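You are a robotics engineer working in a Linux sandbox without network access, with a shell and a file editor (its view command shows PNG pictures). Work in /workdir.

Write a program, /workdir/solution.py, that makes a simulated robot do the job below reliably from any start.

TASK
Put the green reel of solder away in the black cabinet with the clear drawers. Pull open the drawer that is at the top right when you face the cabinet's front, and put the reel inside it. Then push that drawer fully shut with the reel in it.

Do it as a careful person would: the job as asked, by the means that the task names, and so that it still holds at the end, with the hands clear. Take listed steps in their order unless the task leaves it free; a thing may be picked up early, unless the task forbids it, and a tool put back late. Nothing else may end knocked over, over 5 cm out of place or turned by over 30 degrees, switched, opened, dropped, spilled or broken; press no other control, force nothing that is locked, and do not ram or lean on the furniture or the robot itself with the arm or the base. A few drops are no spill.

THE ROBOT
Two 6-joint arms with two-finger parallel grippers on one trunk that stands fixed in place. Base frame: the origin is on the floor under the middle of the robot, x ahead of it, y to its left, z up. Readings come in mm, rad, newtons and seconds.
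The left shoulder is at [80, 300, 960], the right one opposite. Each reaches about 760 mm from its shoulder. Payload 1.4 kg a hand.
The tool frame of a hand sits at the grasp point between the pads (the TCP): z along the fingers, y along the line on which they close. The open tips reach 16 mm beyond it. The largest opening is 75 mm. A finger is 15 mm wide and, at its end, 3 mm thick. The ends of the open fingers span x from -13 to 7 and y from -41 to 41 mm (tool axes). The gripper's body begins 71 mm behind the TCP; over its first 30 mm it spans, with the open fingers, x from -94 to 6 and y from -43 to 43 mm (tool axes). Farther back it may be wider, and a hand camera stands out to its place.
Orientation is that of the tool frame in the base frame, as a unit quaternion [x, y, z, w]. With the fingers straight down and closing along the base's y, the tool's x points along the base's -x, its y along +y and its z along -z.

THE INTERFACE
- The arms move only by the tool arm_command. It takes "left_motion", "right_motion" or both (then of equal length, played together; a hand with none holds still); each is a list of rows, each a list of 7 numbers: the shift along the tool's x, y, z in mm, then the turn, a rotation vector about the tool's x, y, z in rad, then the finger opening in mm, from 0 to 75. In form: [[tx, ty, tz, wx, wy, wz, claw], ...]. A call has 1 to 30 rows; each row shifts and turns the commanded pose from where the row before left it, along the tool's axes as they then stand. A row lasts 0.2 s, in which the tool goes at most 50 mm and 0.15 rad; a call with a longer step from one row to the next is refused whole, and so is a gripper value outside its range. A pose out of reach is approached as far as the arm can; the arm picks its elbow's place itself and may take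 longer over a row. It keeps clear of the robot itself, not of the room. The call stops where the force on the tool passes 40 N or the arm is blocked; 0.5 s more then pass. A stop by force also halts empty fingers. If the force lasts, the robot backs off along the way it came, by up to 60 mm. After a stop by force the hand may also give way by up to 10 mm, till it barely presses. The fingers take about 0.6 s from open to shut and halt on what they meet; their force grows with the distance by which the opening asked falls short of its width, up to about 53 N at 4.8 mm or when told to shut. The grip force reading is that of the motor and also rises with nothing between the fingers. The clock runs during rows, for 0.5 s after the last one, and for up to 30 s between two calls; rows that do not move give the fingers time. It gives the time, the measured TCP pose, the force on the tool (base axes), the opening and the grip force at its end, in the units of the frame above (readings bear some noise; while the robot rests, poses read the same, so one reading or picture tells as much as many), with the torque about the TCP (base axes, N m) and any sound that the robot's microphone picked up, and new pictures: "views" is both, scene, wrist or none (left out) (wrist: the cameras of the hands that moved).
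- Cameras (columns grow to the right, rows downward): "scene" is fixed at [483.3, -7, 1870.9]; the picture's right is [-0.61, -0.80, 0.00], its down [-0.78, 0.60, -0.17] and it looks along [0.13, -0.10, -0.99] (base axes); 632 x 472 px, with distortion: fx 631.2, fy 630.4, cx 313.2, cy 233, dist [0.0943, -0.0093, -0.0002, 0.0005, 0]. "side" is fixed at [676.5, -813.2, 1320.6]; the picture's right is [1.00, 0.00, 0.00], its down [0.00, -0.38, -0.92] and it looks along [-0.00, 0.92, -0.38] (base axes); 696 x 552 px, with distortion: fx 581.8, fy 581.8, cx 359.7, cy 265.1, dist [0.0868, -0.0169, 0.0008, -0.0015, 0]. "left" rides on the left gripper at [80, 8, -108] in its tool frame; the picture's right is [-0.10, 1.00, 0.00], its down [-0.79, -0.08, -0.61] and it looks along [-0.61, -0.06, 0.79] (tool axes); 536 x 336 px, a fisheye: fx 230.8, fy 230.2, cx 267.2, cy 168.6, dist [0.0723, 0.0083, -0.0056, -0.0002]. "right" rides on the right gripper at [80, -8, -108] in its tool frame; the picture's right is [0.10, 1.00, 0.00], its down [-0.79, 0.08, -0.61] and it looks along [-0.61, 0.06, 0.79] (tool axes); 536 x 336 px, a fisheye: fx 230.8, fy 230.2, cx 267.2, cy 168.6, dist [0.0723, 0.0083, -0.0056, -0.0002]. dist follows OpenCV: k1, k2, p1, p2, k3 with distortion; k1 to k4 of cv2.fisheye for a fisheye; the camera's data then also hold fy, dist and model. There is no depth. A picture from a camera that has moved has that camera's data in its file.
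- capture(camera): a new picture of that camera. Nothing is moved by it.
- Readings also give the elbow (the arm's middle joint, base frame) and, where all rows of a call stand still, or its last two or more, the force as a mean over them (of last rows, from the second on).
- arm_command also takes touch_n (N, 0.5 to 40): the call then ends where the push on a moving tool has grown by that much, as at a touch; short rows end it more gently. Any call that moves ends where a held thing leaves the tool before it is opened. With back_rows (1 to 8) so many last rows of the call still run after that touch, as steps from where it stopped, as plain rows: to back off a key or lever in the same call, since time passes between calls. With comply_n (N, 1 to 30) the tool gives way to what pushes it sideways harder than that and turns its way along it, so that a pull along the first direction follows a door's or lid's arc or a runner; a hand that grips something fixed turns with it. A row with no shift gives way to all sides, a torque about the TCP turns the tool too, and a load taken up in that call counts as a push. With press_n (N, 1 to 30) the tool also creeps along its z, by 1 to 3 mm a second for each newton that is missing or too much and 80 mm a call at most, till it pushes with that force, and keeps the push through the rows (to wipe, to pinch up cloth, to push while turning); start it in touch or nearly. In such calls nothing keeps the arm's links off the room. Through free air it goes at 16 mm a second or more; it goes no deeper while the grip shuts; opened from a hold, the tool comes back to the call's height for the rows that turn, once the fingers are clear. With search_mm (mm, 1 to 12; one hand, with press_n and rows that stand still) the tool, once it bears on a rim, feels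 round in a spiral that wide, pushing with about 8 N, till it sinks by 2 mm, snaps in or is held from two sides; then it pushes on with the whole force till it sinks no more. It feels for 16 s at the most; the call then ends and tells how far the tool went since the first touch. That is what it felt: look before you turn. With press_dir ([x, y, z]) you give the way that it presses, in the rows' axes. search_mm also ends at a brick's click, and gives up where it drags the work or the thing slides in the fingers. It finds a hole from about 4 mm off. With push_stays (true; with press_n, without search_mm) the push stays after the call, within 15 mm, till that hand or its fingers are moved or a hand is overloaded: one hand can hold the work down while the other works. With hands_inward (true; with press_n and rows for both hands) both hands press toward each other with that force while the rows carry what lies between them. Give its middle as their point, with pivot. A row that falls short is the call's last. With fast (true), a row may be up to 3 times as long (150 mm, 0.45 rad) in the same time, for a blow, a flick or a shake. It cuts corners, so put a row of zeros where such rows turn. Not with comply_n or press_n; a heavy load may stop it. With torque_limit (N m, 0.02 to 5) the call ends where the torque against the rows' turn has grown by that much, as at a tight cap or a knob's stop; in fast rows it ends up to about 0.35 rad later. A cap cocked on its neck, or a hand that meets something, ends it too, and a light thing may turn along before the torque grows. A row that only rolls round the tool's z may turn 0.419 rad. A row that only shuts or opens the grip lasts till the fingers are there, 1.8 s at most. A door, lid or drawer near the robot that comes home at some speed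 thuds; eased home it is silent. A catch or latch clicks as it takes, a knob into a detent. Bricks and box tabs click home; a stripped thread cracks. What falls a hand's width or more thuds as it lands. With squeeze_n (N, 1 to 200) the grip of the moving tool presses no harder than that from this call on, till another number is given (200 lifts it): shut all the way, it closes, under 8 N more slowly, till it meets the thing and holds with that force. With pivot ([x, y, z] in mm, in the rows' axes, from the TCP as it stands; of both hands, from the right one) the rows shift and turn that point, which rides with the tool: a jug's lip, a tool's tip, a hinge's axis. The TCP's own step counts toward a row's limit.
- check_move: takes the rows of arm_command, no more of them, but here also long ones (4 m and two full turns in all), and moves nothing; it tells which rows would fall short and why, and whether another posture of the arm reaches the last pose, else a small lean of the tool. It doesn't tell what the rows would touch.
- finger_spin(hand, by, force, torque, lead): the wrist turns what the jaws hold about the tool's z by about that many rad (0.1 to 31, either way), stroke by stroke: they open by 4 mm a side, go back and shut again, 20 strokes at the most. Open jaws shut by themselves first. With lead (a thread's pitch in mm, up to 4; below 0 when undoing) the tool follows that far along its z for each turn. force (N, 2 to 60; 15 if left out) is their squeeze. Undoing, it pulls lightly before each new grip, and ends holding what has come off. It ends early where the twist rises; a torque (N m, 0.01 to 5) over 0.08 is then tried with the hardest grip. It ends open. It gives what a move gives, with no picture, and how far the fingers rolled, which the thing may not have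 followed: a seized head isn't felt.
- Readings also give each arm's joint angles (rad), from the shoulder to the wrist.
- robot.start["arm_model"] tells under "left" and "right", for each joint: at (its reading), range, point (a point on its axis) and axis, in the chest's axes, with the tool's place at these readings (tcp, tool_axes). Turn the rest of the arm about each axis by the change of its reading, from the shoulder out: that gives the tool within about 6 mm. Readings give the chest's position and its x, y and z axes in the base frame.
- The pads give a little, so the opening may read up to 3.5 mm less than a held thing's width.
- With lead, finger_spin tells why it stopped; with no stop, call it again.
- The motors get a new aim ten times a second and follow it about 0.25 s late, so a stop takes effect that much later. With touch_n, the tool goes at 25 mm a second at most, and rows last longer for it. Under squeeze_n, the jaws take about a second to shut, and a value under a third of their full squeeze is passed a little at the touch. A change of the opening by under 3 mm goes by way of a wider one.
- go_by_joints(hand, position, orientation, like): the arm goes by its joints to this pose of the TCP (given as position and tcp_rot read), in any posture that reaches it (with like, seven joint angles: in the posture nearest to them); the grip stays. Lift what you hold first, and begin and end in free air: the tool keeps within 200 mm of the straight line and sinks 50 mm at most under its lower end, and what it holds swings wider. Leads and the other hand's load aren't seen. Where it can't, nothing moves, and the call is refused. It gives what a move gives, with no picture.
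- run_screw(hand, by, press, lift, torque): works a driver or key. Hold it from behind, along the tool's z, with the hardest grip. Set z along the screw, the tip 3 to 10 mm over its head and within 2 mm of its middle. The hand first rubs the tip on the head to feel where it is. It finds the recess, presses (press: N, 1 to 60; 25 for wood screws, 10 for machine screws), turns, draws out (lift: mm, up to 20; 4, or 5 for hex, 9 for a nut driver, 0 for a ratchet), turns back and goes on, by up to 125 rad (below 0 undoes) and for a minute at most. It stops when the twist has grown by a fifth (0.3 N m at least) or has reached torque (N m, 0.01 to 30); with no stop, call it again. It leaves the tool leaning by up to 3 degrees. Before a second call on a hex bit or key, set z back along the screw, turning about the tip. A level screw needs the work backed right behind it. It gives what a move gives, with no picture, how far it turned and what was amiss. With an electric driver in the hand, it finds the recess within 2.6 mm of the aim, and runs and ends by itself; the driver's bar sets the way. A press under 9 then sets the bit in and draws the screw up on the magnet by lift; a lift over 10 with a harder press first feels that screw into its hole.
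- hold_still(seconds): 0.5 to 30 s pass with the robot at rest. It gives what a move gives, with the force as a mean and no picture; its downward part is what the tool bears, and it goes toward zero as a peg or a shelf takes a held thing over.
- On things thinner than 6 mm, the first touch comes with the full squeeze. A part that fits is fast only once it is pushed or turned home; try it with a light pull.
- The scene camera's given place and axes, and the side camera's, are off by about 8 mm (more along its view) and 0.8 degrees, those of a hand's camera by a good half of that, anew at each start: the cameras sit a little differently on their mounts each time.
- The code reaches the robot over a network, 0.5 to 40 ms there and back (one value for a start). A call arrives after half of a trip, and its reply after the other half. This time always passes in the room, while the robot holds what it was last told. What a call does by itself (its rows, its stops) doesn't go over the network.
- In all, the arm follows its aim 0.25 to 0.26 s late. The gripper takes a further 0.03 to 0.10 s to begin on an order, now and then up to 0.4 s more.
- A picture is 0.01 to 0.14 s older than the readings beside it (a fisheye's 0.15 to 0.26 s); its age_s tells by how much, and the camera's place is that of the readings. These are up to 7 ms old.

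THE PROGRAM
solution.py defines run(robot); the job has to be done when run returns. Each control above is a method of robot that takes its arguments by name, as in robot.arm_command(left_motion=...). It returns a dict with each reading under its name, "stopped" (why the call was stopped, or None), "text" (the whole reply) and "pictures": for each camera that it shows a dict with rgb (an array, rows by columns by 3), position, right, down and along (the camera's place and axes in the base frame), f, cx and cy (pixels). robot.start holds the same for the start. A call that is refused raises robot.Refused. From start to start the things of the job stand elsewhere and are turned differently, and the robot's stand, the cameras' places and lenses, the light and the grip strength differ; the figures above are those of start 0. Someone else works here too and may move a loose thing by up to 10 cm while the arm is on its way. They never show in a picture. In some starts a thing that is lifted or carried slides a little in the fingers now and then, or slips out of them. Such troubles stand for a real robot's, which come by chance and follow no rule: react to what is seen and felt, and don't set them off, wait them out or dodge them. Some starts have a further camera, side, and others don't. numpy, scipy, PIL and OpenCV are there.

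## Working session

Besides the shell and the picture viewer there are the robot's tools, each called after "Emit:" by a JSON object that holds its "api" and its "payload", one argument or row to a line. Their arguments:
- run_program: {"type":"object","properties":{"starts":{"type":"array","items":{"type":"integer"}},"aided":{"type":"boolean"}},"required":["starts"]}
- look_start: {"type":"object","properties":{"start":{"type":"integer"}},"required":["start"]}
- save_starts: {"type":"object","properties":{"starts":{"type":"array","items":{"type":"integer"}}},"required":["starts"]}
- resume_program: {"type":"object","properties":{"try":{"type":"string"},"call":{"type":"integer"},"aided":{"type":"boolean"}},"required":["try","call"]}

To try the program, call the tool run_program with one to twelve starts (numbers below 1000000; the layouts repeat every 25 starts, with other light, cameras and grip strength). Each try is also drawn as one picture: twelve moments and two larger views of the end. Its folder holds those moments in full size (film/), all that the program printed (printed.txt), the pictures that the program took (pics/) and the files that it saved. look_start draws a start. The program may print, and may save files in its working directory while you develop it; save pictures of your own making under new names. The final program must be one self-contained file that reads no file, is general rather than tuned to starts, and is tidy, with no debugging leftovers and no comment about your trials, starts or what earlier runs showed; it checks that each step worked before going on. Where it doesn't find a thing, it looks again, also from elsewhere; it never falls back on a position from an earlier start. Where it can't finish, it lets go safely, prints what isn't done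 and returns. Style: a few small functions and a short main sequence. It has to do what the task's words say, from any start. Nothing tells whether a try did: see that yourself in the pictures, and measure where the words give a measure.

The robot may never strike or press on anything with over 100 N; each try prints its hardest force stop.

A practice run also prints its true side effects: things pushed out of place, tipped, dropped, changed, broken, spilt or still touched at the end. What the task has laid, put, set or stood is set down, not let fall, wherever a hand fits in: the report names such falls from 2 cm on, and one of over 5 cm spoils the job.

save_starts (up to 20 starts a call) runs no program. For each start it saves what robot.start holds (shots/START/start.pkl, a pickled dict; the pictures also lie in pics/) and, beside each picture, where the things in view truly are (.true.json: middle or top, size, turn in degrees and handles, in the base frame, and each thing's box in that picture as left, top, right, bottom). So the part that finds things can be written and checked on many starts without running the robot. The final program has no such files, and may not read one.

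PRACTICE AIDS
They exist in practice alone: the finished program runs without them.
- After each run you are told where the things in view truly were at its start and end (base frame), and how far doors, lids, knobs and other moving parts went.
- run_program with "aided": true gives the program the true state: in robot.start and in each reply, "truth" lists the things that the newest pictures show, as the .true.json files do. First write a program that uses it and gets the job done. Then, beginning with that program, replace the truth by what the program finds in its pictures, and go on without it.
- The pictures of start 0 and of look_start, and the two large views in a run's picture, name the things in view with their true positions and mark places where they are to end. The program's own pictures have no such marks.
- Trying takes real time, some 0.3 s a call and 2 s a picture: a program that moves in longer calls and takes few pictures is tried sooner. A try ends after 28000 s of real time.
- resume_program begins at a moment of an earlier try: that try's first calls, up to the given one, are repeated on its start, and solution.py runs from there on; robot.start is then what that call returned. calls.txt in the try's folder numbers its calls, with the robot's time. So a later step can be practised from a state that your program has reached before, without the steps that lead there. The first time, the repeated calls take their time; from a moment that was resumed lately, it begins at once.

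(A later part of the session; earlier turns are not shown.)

```bash
cd /workdir; for d in runs/051_*; do echo "== $d"; sed -n '/^SETUP/,$p' $d/out.txt | grep -E '^(SETUP|FOUND|PLAN|RAKED|LAID|PICK|STOW|Not|Done)|blocked|reel.*False|thud' | cut -c1-150; done
```

```text
== runs/051_start0
SETUP -92 -45 (array([-102. ,  -41. , -181.5]), 0)
FOUND [-106.9  -47.6 -167.5] true (array([-102. ,  -41. , -181.5]), 0)
PLAN None
STOWED False (array([-102. ,  -41. , -181.5]), 0)
FOUND [ -94.9  -41.7 -167.5] true (array([-102. ,  -41. , -181.5]), 0)
PLAN ('Rake', array([74.9, 80. ]), -72, 70, array([  52.7, -129.7,   90. ]), 1, 1, 60)
RAKED (array([ -88. , -103. , -181.5]), 0)
FOUND [ -83.4 -101.8 -167.5] true (array([ -88. , -103. , -181.5]), 0)
PLAN ('Grasp', array([44.7, 52. ]), 0, 70, array([-99.6, -98.4, 135. ]), 15, 15, 54)
FOUND [ -83.4 -101.8 -167.5] true (array([ -88. , -103. , -181.5]), 0)
PLAN ('Grasp', array([44.7, 52. ]), 0, 70, array([-99.6, -98.4, 135. ]), 15, 15, 54)
PICKED True
LAID True
STOWED True (array([-64. ,  12. , -15.5]), 0)
Done: the reel is in the top right drawer, and the drawer is shut.
== runs/051_start1
SETUP -80 -34 (array([ -87. ,  -29. , -181.5]), 0)
FOUND [ -92.3  -36.  -167.5] true (array([ -87. ,  -29. , -181.5]), 0)
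PLAN None
STOWED False (array([ -87. ,  -29. , -181.5]), 0)
FOUND [ -80.3  -24.  -167.5] true (array([ -87. ,  -29. , -181.5]), 0)
PLAN ('Rake', array([74.7, 80. ]), -72, 70, array([  59., -127.,   90.]), 1, 1, 50)
reel 71 False 0.73 0.73 shift [0. 0. 0.] offset [ 5.3  9.  -4.4] twist [-3.   2.1 -0.2] p [ 770.1 -324.1  900. ]
RAKED (array([ -87. ,  -29. , -181.5]), 0)
FOUND [ -80.3  -24.  -167.5] true (array([ -87. ,  -29. , -181.5]), 0)
PLAN ('Rake', array([74.7, 80. ]), -72, 70, array([  59., -127.,   90.]), 1, 1, 50)
reel 82 False 0.64 0.73 shift [0. 0. 0.] offset [20.3 16.8  4.8] twist [-3.7  1.5 -0.2] p [ 742.3 -270.7  847.9]
RAKED (array([ -87. ,  -29. , -181.5]), 0)
FOUND [ -80.3  -24.  -167.5] true (array([ -87. ,  -29. , -181.5]), 0)
PLAN ('Rake', array([74.7, 80. ]), -72, 70, array([  59., -127.,   90.]), 1, 1, 50)
reel 91 False 0.68 0.73 shift [0. 0. 0.] offset [ 5.3  9.  -4.4] twist [-3.   2.1 -0.2] p [ 771.8 -324.1  903.8]
RAKED (array([ -87. ,  -29. , -181.5]), 0)
FOUND [ -80.3  -24.  -167.5] true (array([ -87. ,  -29. , -181.5]), 0)
PLAN ('Rake', array([74.7, 80. ]), -72, 70, array([  59., -127.,   90.]), 1, 1, 50)
reel 102 False 0.62 0.73 shift [0. 0. 0.] offset [20.7 15.4  5.7] twist [-3.7  1.6 -0.2] p [ 742.7 -271.3  848.2]
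RAKED (array([ -87. ,  -29. , -181.5]), 0)
FOUND [ -89.3  -36.  -167.5] true (array([ -87. ,  -29. , -181.5]), 0)
PLAN None
STOWED False (array([ -87. ,  -29. , -181.5]), 0)
FOUND [ -80.3  -24.  -167.5] true (array([ -87. ,  -29. , -181.5]), 0)
PLAN ('Rake', array([74.7, 80. ]), -72, 70, array([  59., -127.,   90.]), 1, 1, 50)
reel 150 False 0.75 0.75 shift [0. 0. 0.] offset [ 5.3  9.  -4.4] twist [-3.   2.1 -0.2] p [ 769.4 -323.2  899.3]
RAKED (array([ -87. ,  -29. , -181.5]), 0)
FOUND [ -80.3  -24.  -167.5] true (array([ -87. ,  -29. , -181.5]), 0)
PLAN ('Rake', array([74.7, 80. ]), -72, 70, array([  59., -127.,   90.]), 1, 1, 50)
RAKED (array([ -61. ,  -82. , -181.5]), 0)
FOUND [ -59.3  -78.  -167.5] true (array([ -61. ,  -82. , -181.5]), 0)
PLAN ('Rake', array([54.9, 80. ]), -72, 70, array([ -90.5, -106.8,   90. ]), 30, 30, 68)
RAKED (array([-107. , -114. , -181.5]), 0)
FOUND [-104.3 -108.  -167.5] true (array([-107. , -114. , -181.5]), 0)
PLAN ('Grasp', array([42.5, 52. ]), 0, 70, array([-103.2,  -94.6,  135. ]), 22, 22, 63)
FOUND [-104.3 -108.  -167.5] true (array([-107. , -114. , -181.5]), 0)
PLAN ('Grasp', array([42.5, 52. ]), 0, 70, array([-103.2,  -94.6,  135. ]), 22, 22, 63)
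PICKED True
LAID True
STOWED True (array([-77. ,   8. , -15.5]), 0)
Done: the reel is in the top right drawer, and the drawer is shut.
== runs/051_start21
SETUP -62 -38 (array([ -59. ,  -38. , -181.5]), 0)
FOUND [ -56.8  -35.9 -167.5] true (array([ -59. ,  -38. , -181.5]), 0)
PLAN None
STOWED False (array([ -59. ,  -38. , -181.5]), 0)
FOUND [ -56.8  -35.9 -167.5] true (array([ -59. ,  -38. , -181.5]), 0)
PLAN ('Rake', array([67., 80.]), -72, 70, array([ -74.2, -118.7,   90. ]), 3, 3, 48)
RAKED (array([-112. ,  -98. , -181.5]), 0)
FOUND [-108.4  -95.4 -167.5] true (array([-112. ,  -98. , -181.5]), 0)
PLAN ('Grasp', array([53.2, 52. ]), 0, 70, array([ -83.9, -112.1,  135. ]), 13, 13, 49)
FOUND [-108.4  -95.4 -167.5] true (array([-112. ,  -98. , -181.5]), 0)
PLAN ('Grasp', array([53.2, 52. ]), 0, 70, array([ -83.9, -112.1,  135. ]), 13, 13, 49)
PICKED True
LAID True
STOWED True (array([-66. ,   1. , -15.5]), 0)
Done: the reel is in the top right drawer, and the drawer is shut.
== runs/051_start22
SETUP -80 -34 (array([ -83.5,  -32.5, -181.5]), 0)
FOUND [ -83.8  -31.3 -167.5] true (array([ -83.5,  -32.5, -181.5]), 0)
PLAN None
STOWED False (array([ -83.5,  -32.5, -181.5]), 0)
FOUND [ -81.7  -29.2 -167.5] true (array([ -83.5,  -32.5, -181.5]), 0)
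PLAN ('Rake', array([20.1, 62. ]), 70, 0, array([-127.9,  -56.9,   90. ]), 18, 18, 96)
RAKED (array([-126.7, -111. , -181.5]), 0)
FOUND [-126.9 -107.3 -167.5] true (array([-126.7, -111. , -181.5]), 0)
PLAN ('Grasp', array([40.9, 42. ]), 0, 70, array([-52.9, -45.8, 135. ]), 28, 28, 98)
FOUND [-126.9 -107.3 -167.5] true (array([-126.7, -111. , -181.5]), 0)
PLAN ('Grasp', array([35.9, 47. ]), 0, 70, array([-89.1, -64.5, 135. ]), 32, 32, 104)
PICKED True
LAID True
STOWED True (array([-58.1,   0. , -15.5]), 0)
Done: the reel is in the top right drawer, and the drawer is shut.
== runs/051_start3
SETUP -47 -50 (array([ -47.5,  -47.4, -181.5]), 0)
FOUND [ -47.5  -49.4 -167.5] true (array([ -47.5,  -47.4, -181.5]), 0)
PLAN None
STOWED False (array([ -47.5,  -47.4, -181.5]), 0)
FOUND [ -47.5  -49.4 -167.5] true (array([ -47.5,  -47.4, -181.5]), 0)
PLAN ('Rake', array([ 7.9, 62. ]), 70, 0, array([-138.5,  -20.5,   90. ]), 12, 12, 100)
RAKED (array([ -94.1, -120.9, -181.5]), 0)
FOUND [ -93.9 -121.7 -167.5] true (array([ -94.1, -120.9, -181.5]), 0)
PLAN ('Grasp', array([33.9, 42. ]), 0, 70, array([-58.1, -39. , 135. ]), 31, 31, 99)
FOUND [ -93.9 -121.7 -167.5] true (array([ -94.1, -120.9, -181.5]), 0)
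PLAN ('Grasp', array([33.9, 42. ]), 0, 70, array([-58.1, -39. , 135. ]), 31, 31, 99)
PICKED True
LAID True
STOWED True (array([-58.1,  -7.1, -15.5]), 0)
Done: the reel is in the top right drawer, and the drawer is shut.
```

```bash
cd /workdir; ls; ls dev; wc dev/main.py dev/job.py; cat dev/main.py
```

```text
dev
pics
runs
shots
solution.py
start0
tab.py
a1.py
a10.py
a11.py
a12.py
a13.py
a14.py
a15.py
a16.py
a2.py
a20.py
a21.py
a22.py
a23.py
a24.py
a25.py
a26.py
a27.py
a28.py
a29.py
a3.py
a30.py
a31.py
a32.py
a33.py
a34.py
a35.py
a36.py
a37.py
a4.py
a40.py
a41.py
a42.py
a43.py
a44.py
a5.py
a5b.py
a6.py
a7.py
a8.py
a9.py
base0.py
brief.sh
cam.py
core.py
debug.py
errs.pkl
exp1.py
exp2.py
exp3.py
exp_aisle.py
exp_drag.py
exp_rake.py
final_042.py
fing.pkl
fing0.py
grid0.py
job.py
job_015.py
job_022.py
job_024.py
job_025.py
job_040.py
job_043.py
job_050.py
job_tow.py
kin.py
lag0.py
main.py
main_013.py
main_022.py
main_024.py
main_025.py
main_040.py
main_043.py
mk.sh
mont.py
moves.py
opt.py
p1.py
plot.py
reach0.py
scene0.py
scene1.py
scene2.py
scene3.py
show.py
stop_rake.py
t1.py
  451  2634 20491 dev/main.py
  346  1774 14505 dev/job.py
  797  4408 34996 total
"""Put the green reel of solder into the cabinet's top right drawer and shut that drawer.

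The right arm does the job. Its readings are only roughly true, so it works in the frame of the
cabinet and corrects its pose from its own camera before every fine move. Lengths are in mm.
"""
import cv2
import numpy as np
from scipy import ndimage
from scipy.optimize import least_squares
from scipy.spatial.transform import Rotation

UP = np.array([0.0, 0.0, 1.0])
RANDOM = np.random.default_rng(0)

# The cabinet's frame lies in the middle of the top right drawer's front: x inward, y left, z up.
COLUMNS, ROWS, PITCH_Y, PITCH_Z = 4, 3, 102.0, 77.5
FRONT_W, FRONT_H, BARS_X = 95.0, 70.0, 2.0
MIDDLE = np.array([0, (COLUMNS - 1) * PITCH_Y, (1 - ROWS) * PITCH_Z]) / 2
TAB_Z, RIM_Z, FLOOR_Z, BENCH_Z, TRAVEL = 5.5, 35.0, -29.5, -195.5, 125.0
REEL_R, REEL_H, FLANGE, BIN_H = 27.0, 28.0, 2.0, 125.0
SAFE_Z = 110.0
PARKING = np.array([430.0, -400.0, 1045.0])

# The robot: its six moving joints, their dead band, and its hand in tool axes.
JOINTS = [0, 1, 3, 4, 5, 6]
PLAY = np.radians([0.1, 0.75, 0.45, 0.45, 0.2, 0.1])
PRELOAD = np.radians([0, 5.5, 4.5, 12, 0, 0])
LEAST_ELBOW, STEADY_ELBOW = np.radians([28, 39])
TIP, OPEN = 16.0, 70
GRIP_POINT = np.array([0.0, 0.0, 6.0])
FINGER_EDGES = [([8.45, 6.2, -14.2], [8.67, 18.45, -44.3], 1, 10),
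                ([-2.5, -1.17, 12.1], [-36.3, 0.56, -25.0], -1, 10),
                ([8.23, 1.55, 12.1], [8.21, 4.54, -3.9], 1, 5)]
FINGER = [(8, 2, 16), (8, 6, -14), (8, 19, -48), (-45, 19, -50), (-94, 12, -55), (-30, 4, -18), (-5, 2, 16)]
BODY = [(112, 23, -121), (108, 23, -95), (45, 15, -108), (6, 43, -100), (6, 43, -71), (-94, 43, -71), (-94, 43, -100),
        (-130, 35, -135), (-130, 35, -200), (-5, 40, -200), (6, 43, -100)]

CELL = 3.0
BENCH = np.moveaxis(np.mgrid[200:1000:CELL, -600:600:CELL], 0, 2)


class Unfinished(Exception):
    """The job cannot be carried on."""


# Geometry

def turn(vector):
    return Rotation.from_rotvec(vector).as_matrix()


def turn_between(a, b):
    return Rotation.from_matrix(b @ a.T).as_rotvec()


def tool_axes(heading, tilt, roll=0.0):
    """Fingers tilted from straight down toward a heading, then rolled about their length (degrees)."""
    lean = Rotation.from_euler("ZY", [heading, -tilt], degrees=True).as_matrix()
    return lean @ np.diag([-1.0, 1.0, -1.0]) @ turn(np.radians(roll) * UP)


class Frame:
    """An upright frame."""

    def __init__(self, origin, yaw):
        self.origin, self.yaw, self.axes = origin, yaw, turn(np.radians(yaw) * UP)

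    def at(self, *point):
        return self.origin + self.axes @ point

    def local(self, points):
        return (points - self.origin) @ self.axes


def hand_points(opening):
    """Points along the edges of the hand and its camera, in tool axes."""
    lines = np.add(FINGER, [0, opening / 2, 0]), np.array(BODY)
    half = np.vstack([np.linspace(line[:-1], line[1:], 4).reshape(-1, 3) for line in lines])
    return np.r_[half, half * [1, -1, 1]]


def clearance(points, boxes):
    """The least distance of points from boxes, each given as a frame and its half sizes."""
    gaps = [np.abs(frame.local(points)) - half for frame, half in boxes]
    return min((np.linalg.norm(np.maximum(gap, 0), axis=-1) + np.minimum(gap.max(-1), 0)).min() for gap in gaps)


# Fitting outlines to pictures

class View:
    """A picture and its camera. A shift (move, turn about the pivot) displaces what the camera sees."""

    def __init__(self, picture):
        self.lens = picture
        self.rgb = picture["rgb"].astype(np.float32)
        self.grey = ndimage.gaussian_filter(self.rgb.mean(2), 0.6)
        self.log = np.log(self.grey + 8)
        self.p = self.pivot = np.array(picture["position"], float)
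        self.R = np.array([picture["right"], picture["down"], picture["along"]], float).T

    def pixels(self, points, shift=np.zeros(6)):
        c = ((points - self.pivot) @ turn(-shift[..., 3:]) + shift[..., None, :3] + self.pivot - self.p) @ self.R
        lens, k = self.lens, self.lens["dist"]
        r = np.hypot(c[..., 0], c[..., 1]) + 1e-9
        if lens["model"] == "fisheye":
            a, terms = np.arctan2(r, c[..., 2]), [k[3], k[2], k[1], k[0], 1]
        else:
            a, terms = r / np.maximum(c[..., 2], 0.3 * r), [k[4], k[1], k[0], 1]
        scale = a * np.polyval(terms, a * a) / r
        return c[..., :2] * scale[..., None] * [lens["f"], lens["fy"]] + [lens["cx"], lens["cy"]]

    def corrected(self, p, R, shift):
        """Where a pose that rides with the camera truly is, if things appear displaced by this shift."""
        back = turn(-shift[3:])
        return self.pivot + back @ (p - self.pivot - shift[:3]), back @ R


def sample(image, pixels):
    return ndimage.map_coordinates(image, [pixels[..., 1], pixels[..., 0]], order=1, cval=np.nan)


def search(score, spread, trials=None):
    """The best-scoring shift, by random trials that narrow down on the best ones."""
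    trials = RANDOM.normal(size=(5000, 6)) * spread if trials is None else trials
    for narrowing in 0.6 ** np.arange(1, 9):
        best = trials[np.argsort(-score(trials))[:40]]
        trials = np.r_[best, np.repeat(best, 12, 0) + RANDOM.normal(size=(480, 6)) * spread * narrowing]
    return best[0]


def edge_normals(view, outline, shift=np.zeros(6)):
    """An outline is points, directions along it, and directions toward its light side."""
    points, along, light = outline
    at = view.pixels(points, shift)
    tangent = view.pixels(points + along, shift) - at
    normal = np.c_[tangent[:, 1], -tangent[:, 0]] / np.linalg.norm(tangent, axis=1)[:, None]
    return at, normal * np.sign(((view.pixels(points + light, shift) - at) * normal).sum(1))[:, None]


def fit_edges(view, image, outline, shift, spread):
    """Refine a shift on the image's edges; also gives the share of the outline that is confirmed."""
    for reach in (4, 3, 2):
        at, normal = edge_normals(view, outline, shift)
        steps = np.arange(-reach, reach + 0.1, 0.2)
        line, half = at[:, None] + steps[:, None] * normal[:, None], 0.75 * normal[:, None]
        rise = np.nan_to_num(sample(image, line + half) - sample(image, line - half))
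        peak = rise.argmax(1)
        seen = (rise.max(1) > 12) & (peak > 0) & (peak < len(steps) - 1)
        found = at + steps[peak][:, None] * normal

        def misses(trial):
            return ((view.pixels(outline[0], trial) - found) * normal).sum(1)[seen]

        shift = least_squares(lambda s: np.r_[misses(s) / 0.6, s / spread], shift, loss="soft_l1", x_scale=spread).x
    return shift, (np.abs(misses(shift)) < 1).sum() / len(seen)


def fit_silhouette(view, image, outline, spread):
    _, normal = edge_normals(view, outline)
    soft = np.log(ndimage.gaussian_filter(image, 0.7) + 8)

    def score(shifts):
        at = view.pixels(outline[0], shifts)
        return np.nansum(np.clip(sample(soft, at + 2 * normal) - sample(soft, at - 2 * normal), -0.1, 1.0), -1)

    return fit_edges(view, image, outline, search(score, spread), spread)


def finger_outline(gap):
    rows = [np.array([point + [0, gap / 2, 0], np.subtract(b, a) / 30, [0, outward, 0]]) * [1, side, 1]
            for side in (1, -1) for a, b, outward, count in FINGER_EDGES for point in np.linspace(a, b, count)]
    return np.swapaxes(rows, 0, 1)


# Seeing the cabinet

def fronts_outline(cabinet):
    """The edges between the drawer fronts and the black bars."""
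    rows = []
    for column, row in np.ndindex(COLUMNS, ROWS):
        middle = np.array([BARS_X, column * PITCH_Y, -row * PITCH_Z])
        for side in (1, -1):
            for t in np.linspace(-0.4, 0.4, 7):
                rows.append([middle + [0, side * FRONT_W / 2, t * FRONT_H], [0, 0, 1], [0, -side, 0]])
                rows.append([middle + [0, t * FRONT_W, side * FRONT_H / 2], [0, 1, 0], [0, 0, -side]])
    outline = np.swapaxes(rows, 0, 1) @ cabinet.axes.T
    outline[0] += cabinet.origin
    return outline


def bars_score(view, outline, rough=False):
    """Scores shifts by how much darker the picture is on the bars than on the fronts beside them."""
    every, width, blur, inside = (5, 5, 2.5, 30) if rough else (3, 3, 1, 12)
    points, _, light = outline[:, ::every]
    dark = ndimage.gaussian_filter(ndimage.minimum_filter(view.log, width), blur)

    def score(shifts):
        front, bar = (sample(dark, view.pixels(points + way * light, shifts)) for way in (inside, -3.5))
        return np.nansum(np.clip(front - bar, -0.5, 0.5), -1)

    return score


def fit_fronts(view, cabinet, spread):
    """The likeliest shift of the fronts in the view, or None. A fit that is off by a whole drawer is left out."""
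    outline = fronts_outline(cabinet)
    score = bars_score(view, outline)
    fits = [fit_edges(view, view.grey, outline, search(score, spread), spread) for _ in range(6)]
    shift, share = max(fits, key=lambda fit: fit[1] - 0.01 * np.sum((fit[0] / spread) ** 2))
    return shift if share > 0.2 and np.linalg.norm(shift / spread) < 4 else None


def spot_cabinet(view):
    """The cabinet's frame, sought all over the bench, or None; and the shift by which it seems to lean."""
    outline, view.pivot = fronts_outline(Frame(view.p - MIDDLE, 0)), view.p
    rough, fine = bars_score(view, outline, rough=True), bars_score(view, outline)
    spread, fits = np.array([25, 25, 25, 0.04, 0.04, 0.15]), []
    for _ in range(6):
        trials = RANDOM.uniform([550, -450, 780, -0.08, -0.08, -1.3], [1000, 450, 940, 0.08, 0.08, 1.3], (15000, 6))
        shift = search(rough, spread, trials - np.r_[view.p, 0, 0, 0])
        shift = search(fine, spread / 3, shift + RANDOM.normal(size=(2000, 6)) * spread / 3)
        fits.append(fit_edges(view, view.grey, outline, shift, np.repeat([1000, 1], 3)))
    shift, share = max(fits, key=lambda fit: fine(fit[0]))
    upright = Frame(view.p, Rotation.from_rotvec(shift[3:]).as_euler("zyx", degrees=True)[0])
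    cabinet = Frame(upright.at(*(shift[:3] @ turn(shift[3:]) - MIDDLE)), upright.yaw)
    return cabinet if share > 0.5 else None, np.r_[0, 0, 0, turn_between(upright.axes, turn(shift[3:]))]


# Seeing the reel and the bin beside it

def greenness(view):
    r, g, b = np.moveaxis(ndimage.gaussian_filter(view.rgb, (0.6, 0.6, 0)), 2, 0)
    return 255 * np.clip(np.minimum(g - r, 2 * (g - b)) / (g + 15), 0, 0.5)


def reel_outline(top, camera):
    """The top flange's rim and the near side of the bottom flange."""
    angles = np.linspace(0, 2 * np.pi, 40, endpoint=False)
    out = np.c_[np.cos(angles), np.sin(angles), 0 * angles]
    facing = out[:, :2] @ (camera - top)[:2] / np.hypot(*(camera - top)[:2])
    drop = np.r_[FLANGE * (facing > 0), np.full((facing > 0.3).sum(), REEL_H)]
    out = np.r_[out, out[facing > 0.3]]
    return np.array([top + REEL_R * out - drop[:, None] * UP, np.cross(UP, out), -out])


def from_above(view, image, z):
    """The image laid out on the level plane at height z."""
    return np.nan_to_num(sample(image, view.pixels(np.dstack([BENCH, np.full(BENCH.shape[:2], z)]))))


def spot_reel(view, z):
    """The middle of a green disc of the reel's size at height z, or None."""
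    r = np.hypot(*np.mgrid[-48:49:CELL, -48:49:CELL])
    disc, ring = (r > 12) & (r < 26), (r > 38) & (r < 48)
    match = cv2.filter2D(from_above(view, greenness(view), z), -1, disc / disc.sum() - 3 * ring / ring.sum())
    best = np.unravel_index(match.argmax(), match.shape)
    return np.r_[BENCH[best], z] if match[best] > 60 else None


def spot_bin(view, z):
    """A list with the box round the blue bin that stands at height z, if there is one."""
    r, g, b = np.moveaxis(ndimage.gaussian_filter(view.rgb / np.percentile(view.rgb, 75, (0, 1)), (1, 1, 0)), 2, 0)
    blue = ndimage.binary_fill_holes((b - np.maximum(r, g) > 0.07 * (b + 0.1)) & (b > 0.25)).astype(float)
    covered = np.minimum(from_above(view, blue, z), from_above(view, blue, z + BIN_H)) > 0.5
    parts, count = ndimage.label(ndimage.binary_opening(covered, iterations=6))
    if not count:
        return []
    middle, size, yaw = cv2.minAreaRect(BENCH[parts == np.bincount(parts[parts > 0]).argmax()].astype(np.float32))
    return [(Frame(np.r_[middle, z], yaw), np.r_[np.divide(size, 2) + CELL, BIN_H])]


# The right arm

class Arm:
    """p and R are the best guess of the tool's true pose: its reading plus the error last seen."""

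    def __init__(self, robot):
        self.robot = robot
        model, chest = robot.start["arm_model"]["right"], np.array(robot.start["chest position"])
        self.home, self.points, self.axes, limits = (np.array(model[key])[JOINTS]
                                                     for key in ("at", "point", "axis", "range"))
        self.points += chest
        self.tool = model["tcp"] + chest, Rotation.from_matrix(np.transpose(model["tool_axes"])).as_matrix()
        self.limits = limits.T + [[0.05], [-0.05]]
        self.limits[0, 2] = LEAST_ELBOW
        self.error = np.zeros(3), np.eye(3)
        self.take(robot.start)
        self.command, self.way, self.opening = self.joints, np.zeros(6), 75
        self.mount = self.find_mount(View(robot.start["pictures"]["right"]))

    def take(self, reply):
        self.joints = np.array(reply["right_joint angles"])[JOINTS]
        self.read = np.array(reply["right_position"]), Rotation.from_quat(reply["right_tcp_rot"]).as_matrix()
        self.gap = reply["right_finger_gap"]

    @property
    def p(self):
        return self.read[0] + self.error[0]

    @property
    def R(self):
        return self.error[1] @ self.read[1]

    @property
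    def holding(self):
        return self.opening == 0 and self.gap > 40

    def bearing(self, p):
        return np.degrees(np.arctan2(*(p - self.points[0])[1::-1]))

    def find_mount(self, view):
        """The camera's true pose in tool axes, from how it sees the fingers."""
        view.p, view.R = (view.p - self.p) @ self.R, self.R.T @ view.R
        view.pivot = view.p
        shift, share = fit_silhouette(view, view.grey, finger_outline(self.gap), np.repeat([4, 0.004], 3))
        return view.corrected(view.p, view.R, shift * (share > 0.5))

    def forward(self, joints):
        p, R = self.tool
        for point, spin in zip(self.points[::-1], turn(self.axes * (joints - self.home)[:, None])[::-1]):
            p, R = point + spin @ (p - point), spin @ R
        return p, R

    def inverse(self, p, R, near):
        """Joint angles for a true pose. Where the arm is too short, the hand's tilt gives way."""
        p, R = p - self.error[0], self.error[1].T @ R

        def misses(joints):
            at, axes = self.forward(joints)
            return np.r_[at - p, turn_between(R, axes) @ R * [300, 10, 300]]

        return least_squares(misses, np.clip(near, *self.limits), bounds=self.limits, xtol=1e-5).x

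    def elbow(self, p, R):
        """The elbow's bend in a pose; 0 if the joints do not reach it."""
        joints = self.inverse(p, R, self.joints)
        return joints[2] if np.all((joints > self.limits[0] + 0.02) & (joints < self.limits[1] - 0.02)) else 0

    def steadied(self, p, R):
        """R, tilted up as far as it takes to keep the elbow well bent: stretched out, the arm sways."""
        while self.elbow(p, R) < STEADY_ELBOW and R[2, 2] < -0.2:
            R = turn(0.03 * np.cross(R[:, 2], UP)) @ R
        return R

    def send(self, rows, **options):
        """Play rows of shifts and turns; False if the arm did not get through them."""
        rows = [[*map(float, row), float(self.opening)] for row in rows]
        for first in range(0, len(rows), 30):
            try:
                reply = self.robot.arm_command(right_motion=rows[first:first + 30], **options)
            except self.robot.Refused:
                break
            self.take(reply)
            if reply["stopped"] or "out of reach" in reply["text"]:
                break
        else:
            return True
        self.command, self.way = self.joints, np.zeros(6)
        return False

    def rows_to(self, command):
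        poses = [self.forward(joints) for joints in (self.command, command)]
        count = 1 + int(max(np.linalg.norm(poses[1][0] - poses[0][0]) / 45,
                            np.linalg.norm(turn_between(poses[0][1], poses[1][1])) / 0.13))
        poses = [self.forward(joints) for joints in np.linspace(self.command, command, count + 1)]
        self.command = command
        return [np.r_[(p1 - p0) @ R0, turn_between(R0, R1) @ R0] for (p0, R0), (p1, R1) in zip(poses, poses[1:])]

    def move(self, p, R, **options):
        """Ease along a straight line; a joint that turns back is slowly taken across its dead band."""
        spin = turn_between(self.R, R)
        t = np.linspace(0, 1, min(27, 5 + int(1.1 * np.sqrt(np.linalg.norm(np.r_[p - self.p, 200 * spin])))))
        parts, path = t ** 3 * (10 - 15 * t + 6 * t * t), [self.joints]
        for part in parts:
            path.append(self.inverse(self.p + part * (p - self.p), turn(part * spin) @ self.R, path[-1]))
        steps, rows = np.diff(path[1:], axis=0), []
        rates = steps / np.diff(parts)[:, None]
        for step, rate in zip(np.r_[np.zeros((3, 6)), steps], np.r_[rates[[0, 0, 0]], rates]):
            way = np.clip(self.way + np.clip(rate / np.radians(0.4), -0.4, 0.4), -1, 1)
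            rows += self.rows_to(self.command + step + PLAY * (way - self.way))
            self.way = way
        return self.send(rows, **options)

    def go(self, p, R, within=25):
        """Move through free air, again while the tool is not that near; False if it was stopped on the way."""
        for _ in range(3):
            if not self.move(p, R):
                return False
            self.command = self.joints + PLAY * self.way
            if np.linalg.norm(p - self.p) < within:
                break
        return True

    def travel(self, p, R):
        return self.go(p, self.steadied(p, R))

    def feel(self, way, R, most, give, **options):
        """Creep on until the tool falls behind by that much, then ease off; False if nothing holds it back."""
        start, gone, asked = self.p, 0, 0
        while gone < most and asked - gone < give and self.move(start + (gone + 6) * way, R, **options):
            gone, asked = (self.p - start) @ way, asked + 6
        self.way = np.zeros(6)
        self.send(self.rows_to(self.joints))
        return gone < most

    def drag(self, shift):
        """Slide along with the soft joints strained, so that the fingertip presses some newtons on what it lies on."""
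        start = self.command
        end = start + self.inverse(self.p + shift, self.R, self.joints) - self.joints
        legs = (start, start + PRELOAD, 6), (start + PRELOAD, end + PRELOAD, 20), (end + PRELOAD, end, 6)
        self.send([row for leg in legs for command in np.linspace(*leg)[1:] for row in self.rows_to(command)])

    def grip(self, opening, **options):
        self.opening = opening
        self.send([np.zeros(6)] * 5, **options)

    def scene(self):
        return View(self.robot.capture(camera="scene")["pictures"]["scene"])

    def view(self):
        view = View(self.robot.capture(camera="right")["pictures"]["right"])
        view.p, view.R, view.pivot = self.p + self.R @ self.mount[0], self.R @ self.mount[1], self.p
        return view

    def sees(self, point, p, R):
        """Whether a point lies well within the picture of the hand's camera in that pose."""
        right, down, along = ((point - p) @ R - self.mount[0]) @ self.mount[1]
        return abs(down) < 0.6 * along and abs(right) < along

    def correct(self, view, shift):
        p, R = view.corrected(self.p, self.R, shift)
        self.error = p - self.read[0], R @ self.read[1].T

    def locate(self, cabinet):
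        """Correct the pose from the drawer fronts; False if they are not seen."""
        view = self.view()
        shift = fit_fronts(view, cabinet, np.repeat([15, 0.04], 3))
        if shift is not None:
            self.correct(view, shift)
        return shift is not None

    def sight_reel(self, top, doubt):
        """Correct the pose from the reel; False if the reel is not where it was."""
        view = self.view()
        shift, share = fit_silhouette(view, greenness(view), reel_outline(top, view.p), np.repeat([doubt, 0.01], 3))
        there = share > 0.5 and np.linalg.norm(shift[:2]) < 2.5 * doubt
        if there:
            self.correct(view, shift)
        return there
```

```bash
cd /workdir; cat dev/job.py
```

```text
# The drawer

def park(arm):
    """Take the hand out of the fixed camera's way, and give that camera's view."""
    arm.opening = OPEN
    arm.travel(PARKING, tool_axes(0, 50))
    return arm.scene()


def find_cabinet(arm, scene):
    """Spot the cabinet with the hand's camera; the fixed camera then gives its place and turn more exactly."""
    for y, heading in ((0, 0), (-150, -20), (100, 25), (-50, -30)):
        arm.travel(np.array([470, y, 1040]), tool_axes(heading, 50))
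        view = arm.view()
        cabinet, lean = spot_cabinet(view)
        if cabinet:
            break
    else:
        raise Unfinished("the cabinet was not found")
    arm.correct(view, lean)
    scene.pivot = cabinet.origin
    shift = fit_fronts(scene, cabinet, np.array([20, 20, 20, 0.015, 0.015, 0.05]))
    if shift is None:
        return cabinet
    arm.correct(scene, shift * [-1, -1, -1, 0, 0, -1])
    return Frame(cabinet.origin + shift[:3], cabinet.yaw + np.degrees(shift[5]))


class Drawer:
    """The top right drawer. The hand faces it to pull and push, and reaches in from the front or the side."""

    def __init__(self, arm, cabinet, scene):
        self.arm, self.cabinet, self.inward, self.scene_when_shut = arm, cabinet, cabinet.axes[:, 0], scene
        askew = arm.bearing(cabinet.origin) - cabinet.yaw
        x, y, heading, roll = (-70, 0, 3, -90) if askew < 40 else (-62, 5, 85, 90)
        self.facing = tool_axes(cabinet.yaw + np.clip(1.25 * askew, -30, 30), 90, roll)
        self.middle, self.reaching = cabinet.at(x, y, 0), tool_axes(cabinet.yaw + heading, 50)
        self.reaching_error = self.facing_error = self.line_up((x - 75, y, 80), self.reaching)
        self.shut_at = cabinet.at(-TIP, 0, TAB_Z)
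        self.box_when_open = Frame(cabinet.at(-72, 0, 0), cabinet.yaw), [78, 53, 40]

    def line_up(self, spot, R):
        """Correct the pose at a spot before the cabinet, or else a little way off; gives the readings' error."""
        for aside in ([0, 0, 0], [-25, 0, 20], [-50, 25, 40], [-60, -25, 20]):
            if self.arm.travel(self.cabinet.at(*np.add(spot, aside)), R) and self.arm.locate(self.cabinet):
                return self.arm.error
        raise Unfinished("the hand could not be lined up with the drawer")

    def face(self, x, z, within=25):
        self.arm.error = self.facing_error
        return self.arm.go(self.cabinet.at(x, 0, z), self.facing, within)

    def touch(self):
        return self.arm.feel(self.inward, self.facing, 40, give=6, touch_n=25)

    def pull(self):
        """Touch the front, pinch the tab and draw it out; True if the tab was held up to the drawer's stop."""
        arm = self.arm
        arm.opening, opened = 44, False
        self.face(-70, TAB_Z)
        if self.face(-TIP - 14, TAB_Z, within=5) and self.touch():
            self.shut_at = arm.p
            arm.grip(0, squeeze_n=200)
            if 1.5 < arm.gap < 8 and arm.move(self.shut_at - (TRAVEL - 10) * self.inward, self.facing):
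                arm.feel(-self.inward, self.facing, 40, give=7)
            opened = 1.5 < arm.gap < 8 and abs((self.shut_at - arm.p) @ self.inward - TRAVEL) < 15
        self.withdraw()
        return opened

    def push(self):
        """Push the front, a fingertip on either side of the tab; True if it stops where it was when shut."""
        arm = self.arm
        arm.opening = 44
        self.face(-TRAVEL - 65, SAFE_Z)
        self.face(-TRAVEL - 65, TAB_Z)
        self.face(-TRAVEL - 45, TAB_Z, within=5)
        arm.move(self.shut_at - 12 * self.inward, self.facing)
        shut = self.touch() and (self.shut_at - arm.p) @ self.inward < 4
        self.withdraw()
        return shut

    def withdraw(self):
        """Back away; once off the front, the fingers open wide so as not to drag the tab along."""
        self.arm.grip(54)
        self.arm.move(self.arm.p - 15 * self.inward, self.facing)
        self.arm.opening = 75
        self.face(-TRAVEL - 65, TAB_Z)
        self.face(-TRAVEL - 65, SAFE_Z)

    def open(self):
        for _ in range(3):
            self.arm.opening = 75
            self.face(-TRAVEL - 40, SAFE_Z)
            self.facing_error = self.line_up((-130, 0, 25), self.facing)
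            if self.pull():
                return
            self.push()
        raise Unfinished("the drawer did not open")

    def shut(self):
        """Shut the drawer, take the hand away and give the fixed camera's view of the outcome."""
        for _ in range(3):
            pushed, scene = self.push(), park(self.arm)
            if pushed and not self.sticks_out(scene):
                return scene
        raise Unfinished("the drawer did not shut")

    def lay_in(self):
        """Lower the held reel as far as the hand fits in, and let go only once it is inside."""
        arm = self.arm
        arm.error = self.reaching_error
        for aside in ([0, 0, 0], [0, -10, 0], [0, 10, 0], [12, 0, 0]):
            middle = self.middle + self.cabinet.axes @ aside
            R = arm.steadied(middle - self.reaching @ GRIP_POINT + 25 * UP, self.reaching)
            at = middle - R @ GRIP_POINT
            inside = (arm.travel(at + SAFE_Z * UP, R) and arm.holding and arm.move(at + 50 * UP, R) and arm.holding
                      and arm.feel(-UP, R, 65, give=15) and arm.holding
                      and self.cabinet.local(arm.p + arm.R @ GRIP_POINT)[2] < RIM_Z + 7)
            if inside or not arm.holding:
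                arm.grip(59)
            arm.travel(np.r_[arm.p[:2], at[2] + SAFE_Z], R)
            if not arm.holding:
                break
        return inside

    def change(self, scene, x_from, x_to):
        """How much lighter the fixed camera sees a stretch of the drawer's way than with the drawer shut."""
        strip = np.moveaxis(np.mgrid[x_from:x_to, -50:51, RIM_Z:RIM_Z + 1], 0, 3) @ self.cabinet.axes.T
        change = scene.log - self.scene_when_shut.log
        return sample(change, scene.pixels(self.cabinet.origin + strip[:, :, 0])) - np.median(change)

    def sticks_out(self, scene):
        """A drawer that is not shut lights up the strip before the black cabinet."""
        return np.percentile(self.change(scene, -40, 6), 95) > 0.15

    def pushed_in(self, scene):
        """No edge shows where the front of the open drawer belongs."""
        return np.ptp(np.median(self.change(scene, -132, -100), 1)) < 0.04

    def shows_reel(self, scene):
        top = spot_reel(scene, self.cabinet.origin[2] + FLOOR_Z + REEL_H)
        return top is not None and np.abs(self.cabinet.local(top) + [TRAVEL / 2, 0, 0]).max() < 45


# The reel

def reel_on_bench(view, cabinet):
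    return spot_reel(view, cabinet.origin[2] + BENCH_Z + REEL_H)


def seek_reel(arm, cabinet, scene):
    """The middle of the reel's top, from the fixed camera or else from the hand's at several places; or None."""
    top = reel_on_bench(scene, cabinet)
    for x, y in ((-100, -120), (-100, 20), (-260, 20), (-260, -140)):
        if top is None:
            over = cabinet.at(x, y, SAFE_Z)
            heading = arm.bearing(over)
            arm.travel(Frame(over, heading).at(-150, 0, 0), tool_axes(heading, 25))
            arm.locate(cabinet)
            top = reel_on_bench(arm.view(), cabinet)
    return top


def obstacles(scene, cabinet):
    """Boxes round the cabinet, the low things beside it and the bin."""
    fixed = ((80, 153, -76), [100, 207, 120]), ((63, -115, BENCH_Z), [63, 63, 56])
    return ([(Frame(cabinet.at(*middle), cabinet.yaw), half) for middle, half in fixed]
            + spot_bin(scene, cabinet.origin[2] + BENCH_Z))


def slant(heading, back, up):
    return Frame(np.zeros(3), heading).at(-back, 0, up)


def best(reaches):
    """The reach with the most room and the steadiest arm, or None."""
    return max((reach for reach in reaches if reach.possible), key=lambda reach: reach.merit, default=None)


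class Reach:
    """A pose of the hand at the top of a reel on the bench, and the slanting ways in and out."""

    def __init__(self, arm, top, boxes, lean, tilt, roll, opening, way):
        self.arm, self.top, self.boxes, self.opening, self.way = arm, top, boxes, opening, way
        self.R = tool_axes(arm.bearing(top) + lean, tilt, roll)
        self.at = top - UP - self.R @ self.contact()
        self.way_out = self.find_way_out()
        room = min(self.room(way), self.room(self.way_out))
        elbow = arm.elbow(self.at, self.R) if room > self.LEAST_ROOM and arm.sees(top, self.at + way, self.R) else 0
        self.possible = elbow > STEADY_ELBOW - 0.05
        self.merit = (min(room, 30) + 2 * min(room, 8) + 40 * min(elbow, 0.9)
                      - 0.12 * abs(lean) - 0.3 * tilt - np.hypot(*way[:2]) / 40)

    def room(self, way):
        path = self.at + np.r_[np.linspace(0 * way, way, 10), np.linspace(way, way + 140 * UP, 6)]
        return clearance(path[:, None] + hand_points(self.opening) @ self.R.T, self.boxes)

    def approach(self):
        return self.arm.travel(self.at + self.way + 140 * UP, self.R) and self.arm.travel(self.at + self.way, self.R)

    def close_in(self):
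        """Look at the reel at every stage of the way; False if it is no longer there."""
        arm = self.arm
        arm.opening = self.opening
        return self.approach() and arm.sight_reel(self.top, 16) and all(
            arm.go(self.at + part * self.way, self.R, within) and arm.sight_reel(self.top, 6)
            for part, within in self.STAGES)

    def leave(self, way):
        for spot in (self.at + way, self.at + way + 140 * UP):
            if not self.arm.travel(spot, self.R):
                self.arm.travel(spot, self.R)


class Grasp(Reach):
    """A hold on the reel's top flange."""
    LEAST_ROOM, STAGES = 3, ((0.5, 12), (0.18, 9), (0, 7))

    @classmethod
    def plan(cls, arm, top, boxes):
        return best(cls(arm, top, boxes, lean, tilt, 0, OPEN, slant(arm.bearing(top) + lean, back, 135))
                    for lean in range(-40, 51, 5) for tilt, back in ((42, 70), (42, 140), (47, 110), (52, 140)))

    def contact(self):
        return GRIP_POINT

    def find_way_out(self):
        return max((self.way * [k, k, 1] for k in (0, 0.25, 0.5, 1)), key=lambda way: min(self.room(way), 20))

    def pick(self):
        """Grip the reel and lift it as straight as there is room for; True if it is in the hand."""
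        arm = self.arm
        if self.close_in():
            if np.linalg.norm(self.at - arm.p) > 7:
                arm.move(self.at, self.R)
            arm.grip(0, squeeze_n=25)
        if arm.holding:
            self.leave(self.way_out)
        else:
            arm.grip(OPEN)
            self.leave(self.way)
        return arm.holding

    def set_down(self):
        self.approach()
        self.arm.go(self.at + 0.15 * self.way, self.R)
        self.arm.feel(-UP, self.R, 50, give=10)
        self.arm.grip(OPEN)
        self.leave(self.way)


class Rake(Reach):
    """A fingertip on the reel's top: it gets in where there is no room or reach for a grasp.

    The hand lies flat and on its side: so the fingertip grips well, and the camera stays clear of the bench.
    """
    LEAST_ROOM, STAGES = -22, ((0.55, 12), (0.3, 9))
    POSES = (64, -58, OPEN), (72, -68, OPEN), (80, -72, OPEN), (70, -75, 35), (64, -85, 0), (62, 70, 0), (74, 70, 35)

    @classmethod
    def plan(cls, arm, top, boxes, place):
        heading = np.degrees(np.arctan2(*(top - place)[1::-1]))
        return best(cls(arm, top, boxes, lean, *pose, slant(heading + swing, 140, 90))
                    for swing in (0, 20, -20, 40) for lean in range(-10, 66, 5) for pose in cls.POSES)

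    def contact(self):
        return [7, -np.sign(self.R[2, 1]) * (self.opening / 2 + 3), TIP]

    def find_way_out(self):
        return self.way * [0.5, 0.5, 0]

    def draw_toward(self, place):
        """Press lightly on the reel and slide it out along the way the hand came."""
        arm, out = self.arm, self.way_out / np.linalg.norm(self.way_out)
        if not (self.close_in() and arm.go(self.at + 8 * UP, self.R, within=9) and np.linalg.norm(arm.p - self.at) < 22):
            return self.leave(self.way)
        slide = out * np.clip((place - self.top) @ out + 20, 35, 90)
        arm.drag(slide)
        self.leave(slide + 135 * UP)


def stow_reel(arm, drawer):
    """Put the reel into the open drawer and see it lie there; False if it cannot be got at."""
    cabinet, scene = drawer.cabinet, park(arm)
    for _ in range(5):
        arm.error = drawer.reaching_error
        top = seek_reel(arm, cabinet, scene)
        grasp = top is not None and Grasp.plan(arm, top, obstacles(scene, cabinet) + [drawer.box_when_open])
        if not grasp or drawer.pushed_in(scene):
            break
        lifted = grasp.pick()
        if lifted and not drawer.pushed_in(arm.scene()):
            drawer.lay_in()
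        if arm.holding:
            grasp.set_down()
        scene = park(arm)
        if lifted and drawer.shows_reel(scene):
            return True
    return False


def bring_back(arm, drawer, place):
    """While the shut drawer leaves room for the hand, slide the reel back to about its first place."""
    for _ in range(4):
        arm.error = drawer.reaching_error
        scene = park(arm)
        top, boxes = seek_reel(arm, drawer.cabinet, scene), obstacles(scene, drawer.cabinet)
        if top is None:
            raise Unfinished("the reel was seen neither in the drawer nor on the bench")
        if np.linalg.norm(top - place) < 40 and Grasp.plan(arm, top, boxes + [drawer.box_when_open]):
            return
        rake = Rake.plan(arm, top, boxes, place)
        if not rake:
            return
        rake.draw_toward(place)


# The job

def put_reel_away(arm):
    scene = park(arm)
    cabinet = find_cabinet(arm, scene)
    place = seek_reel(arm, cabinet, scene)
    if place is None:
        raise Unfinished("the reel was not found")
    drawer = Drawer(arm, cabinet, scene)
    for _ in range(3):
        drawer.open()
        stowed = stow_reel(arm, drawer)
        scene = drawer.shut()
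        if stowed and reel_on_bench(scene, cabinet) is None:
            return
        bring_back(arm, drawer, place)
    raise Unfinished("the reel could not be put into the drawer")


def run(robot):
    arm = Arm(robot)
    try:
        put_reel_away(arm)
        print("Done: the reel is in the top right drawer, and the drawer is shut.")
    except Unfinished as reason:
        park(arm)
        print(f"Not done: {reason}.")
```

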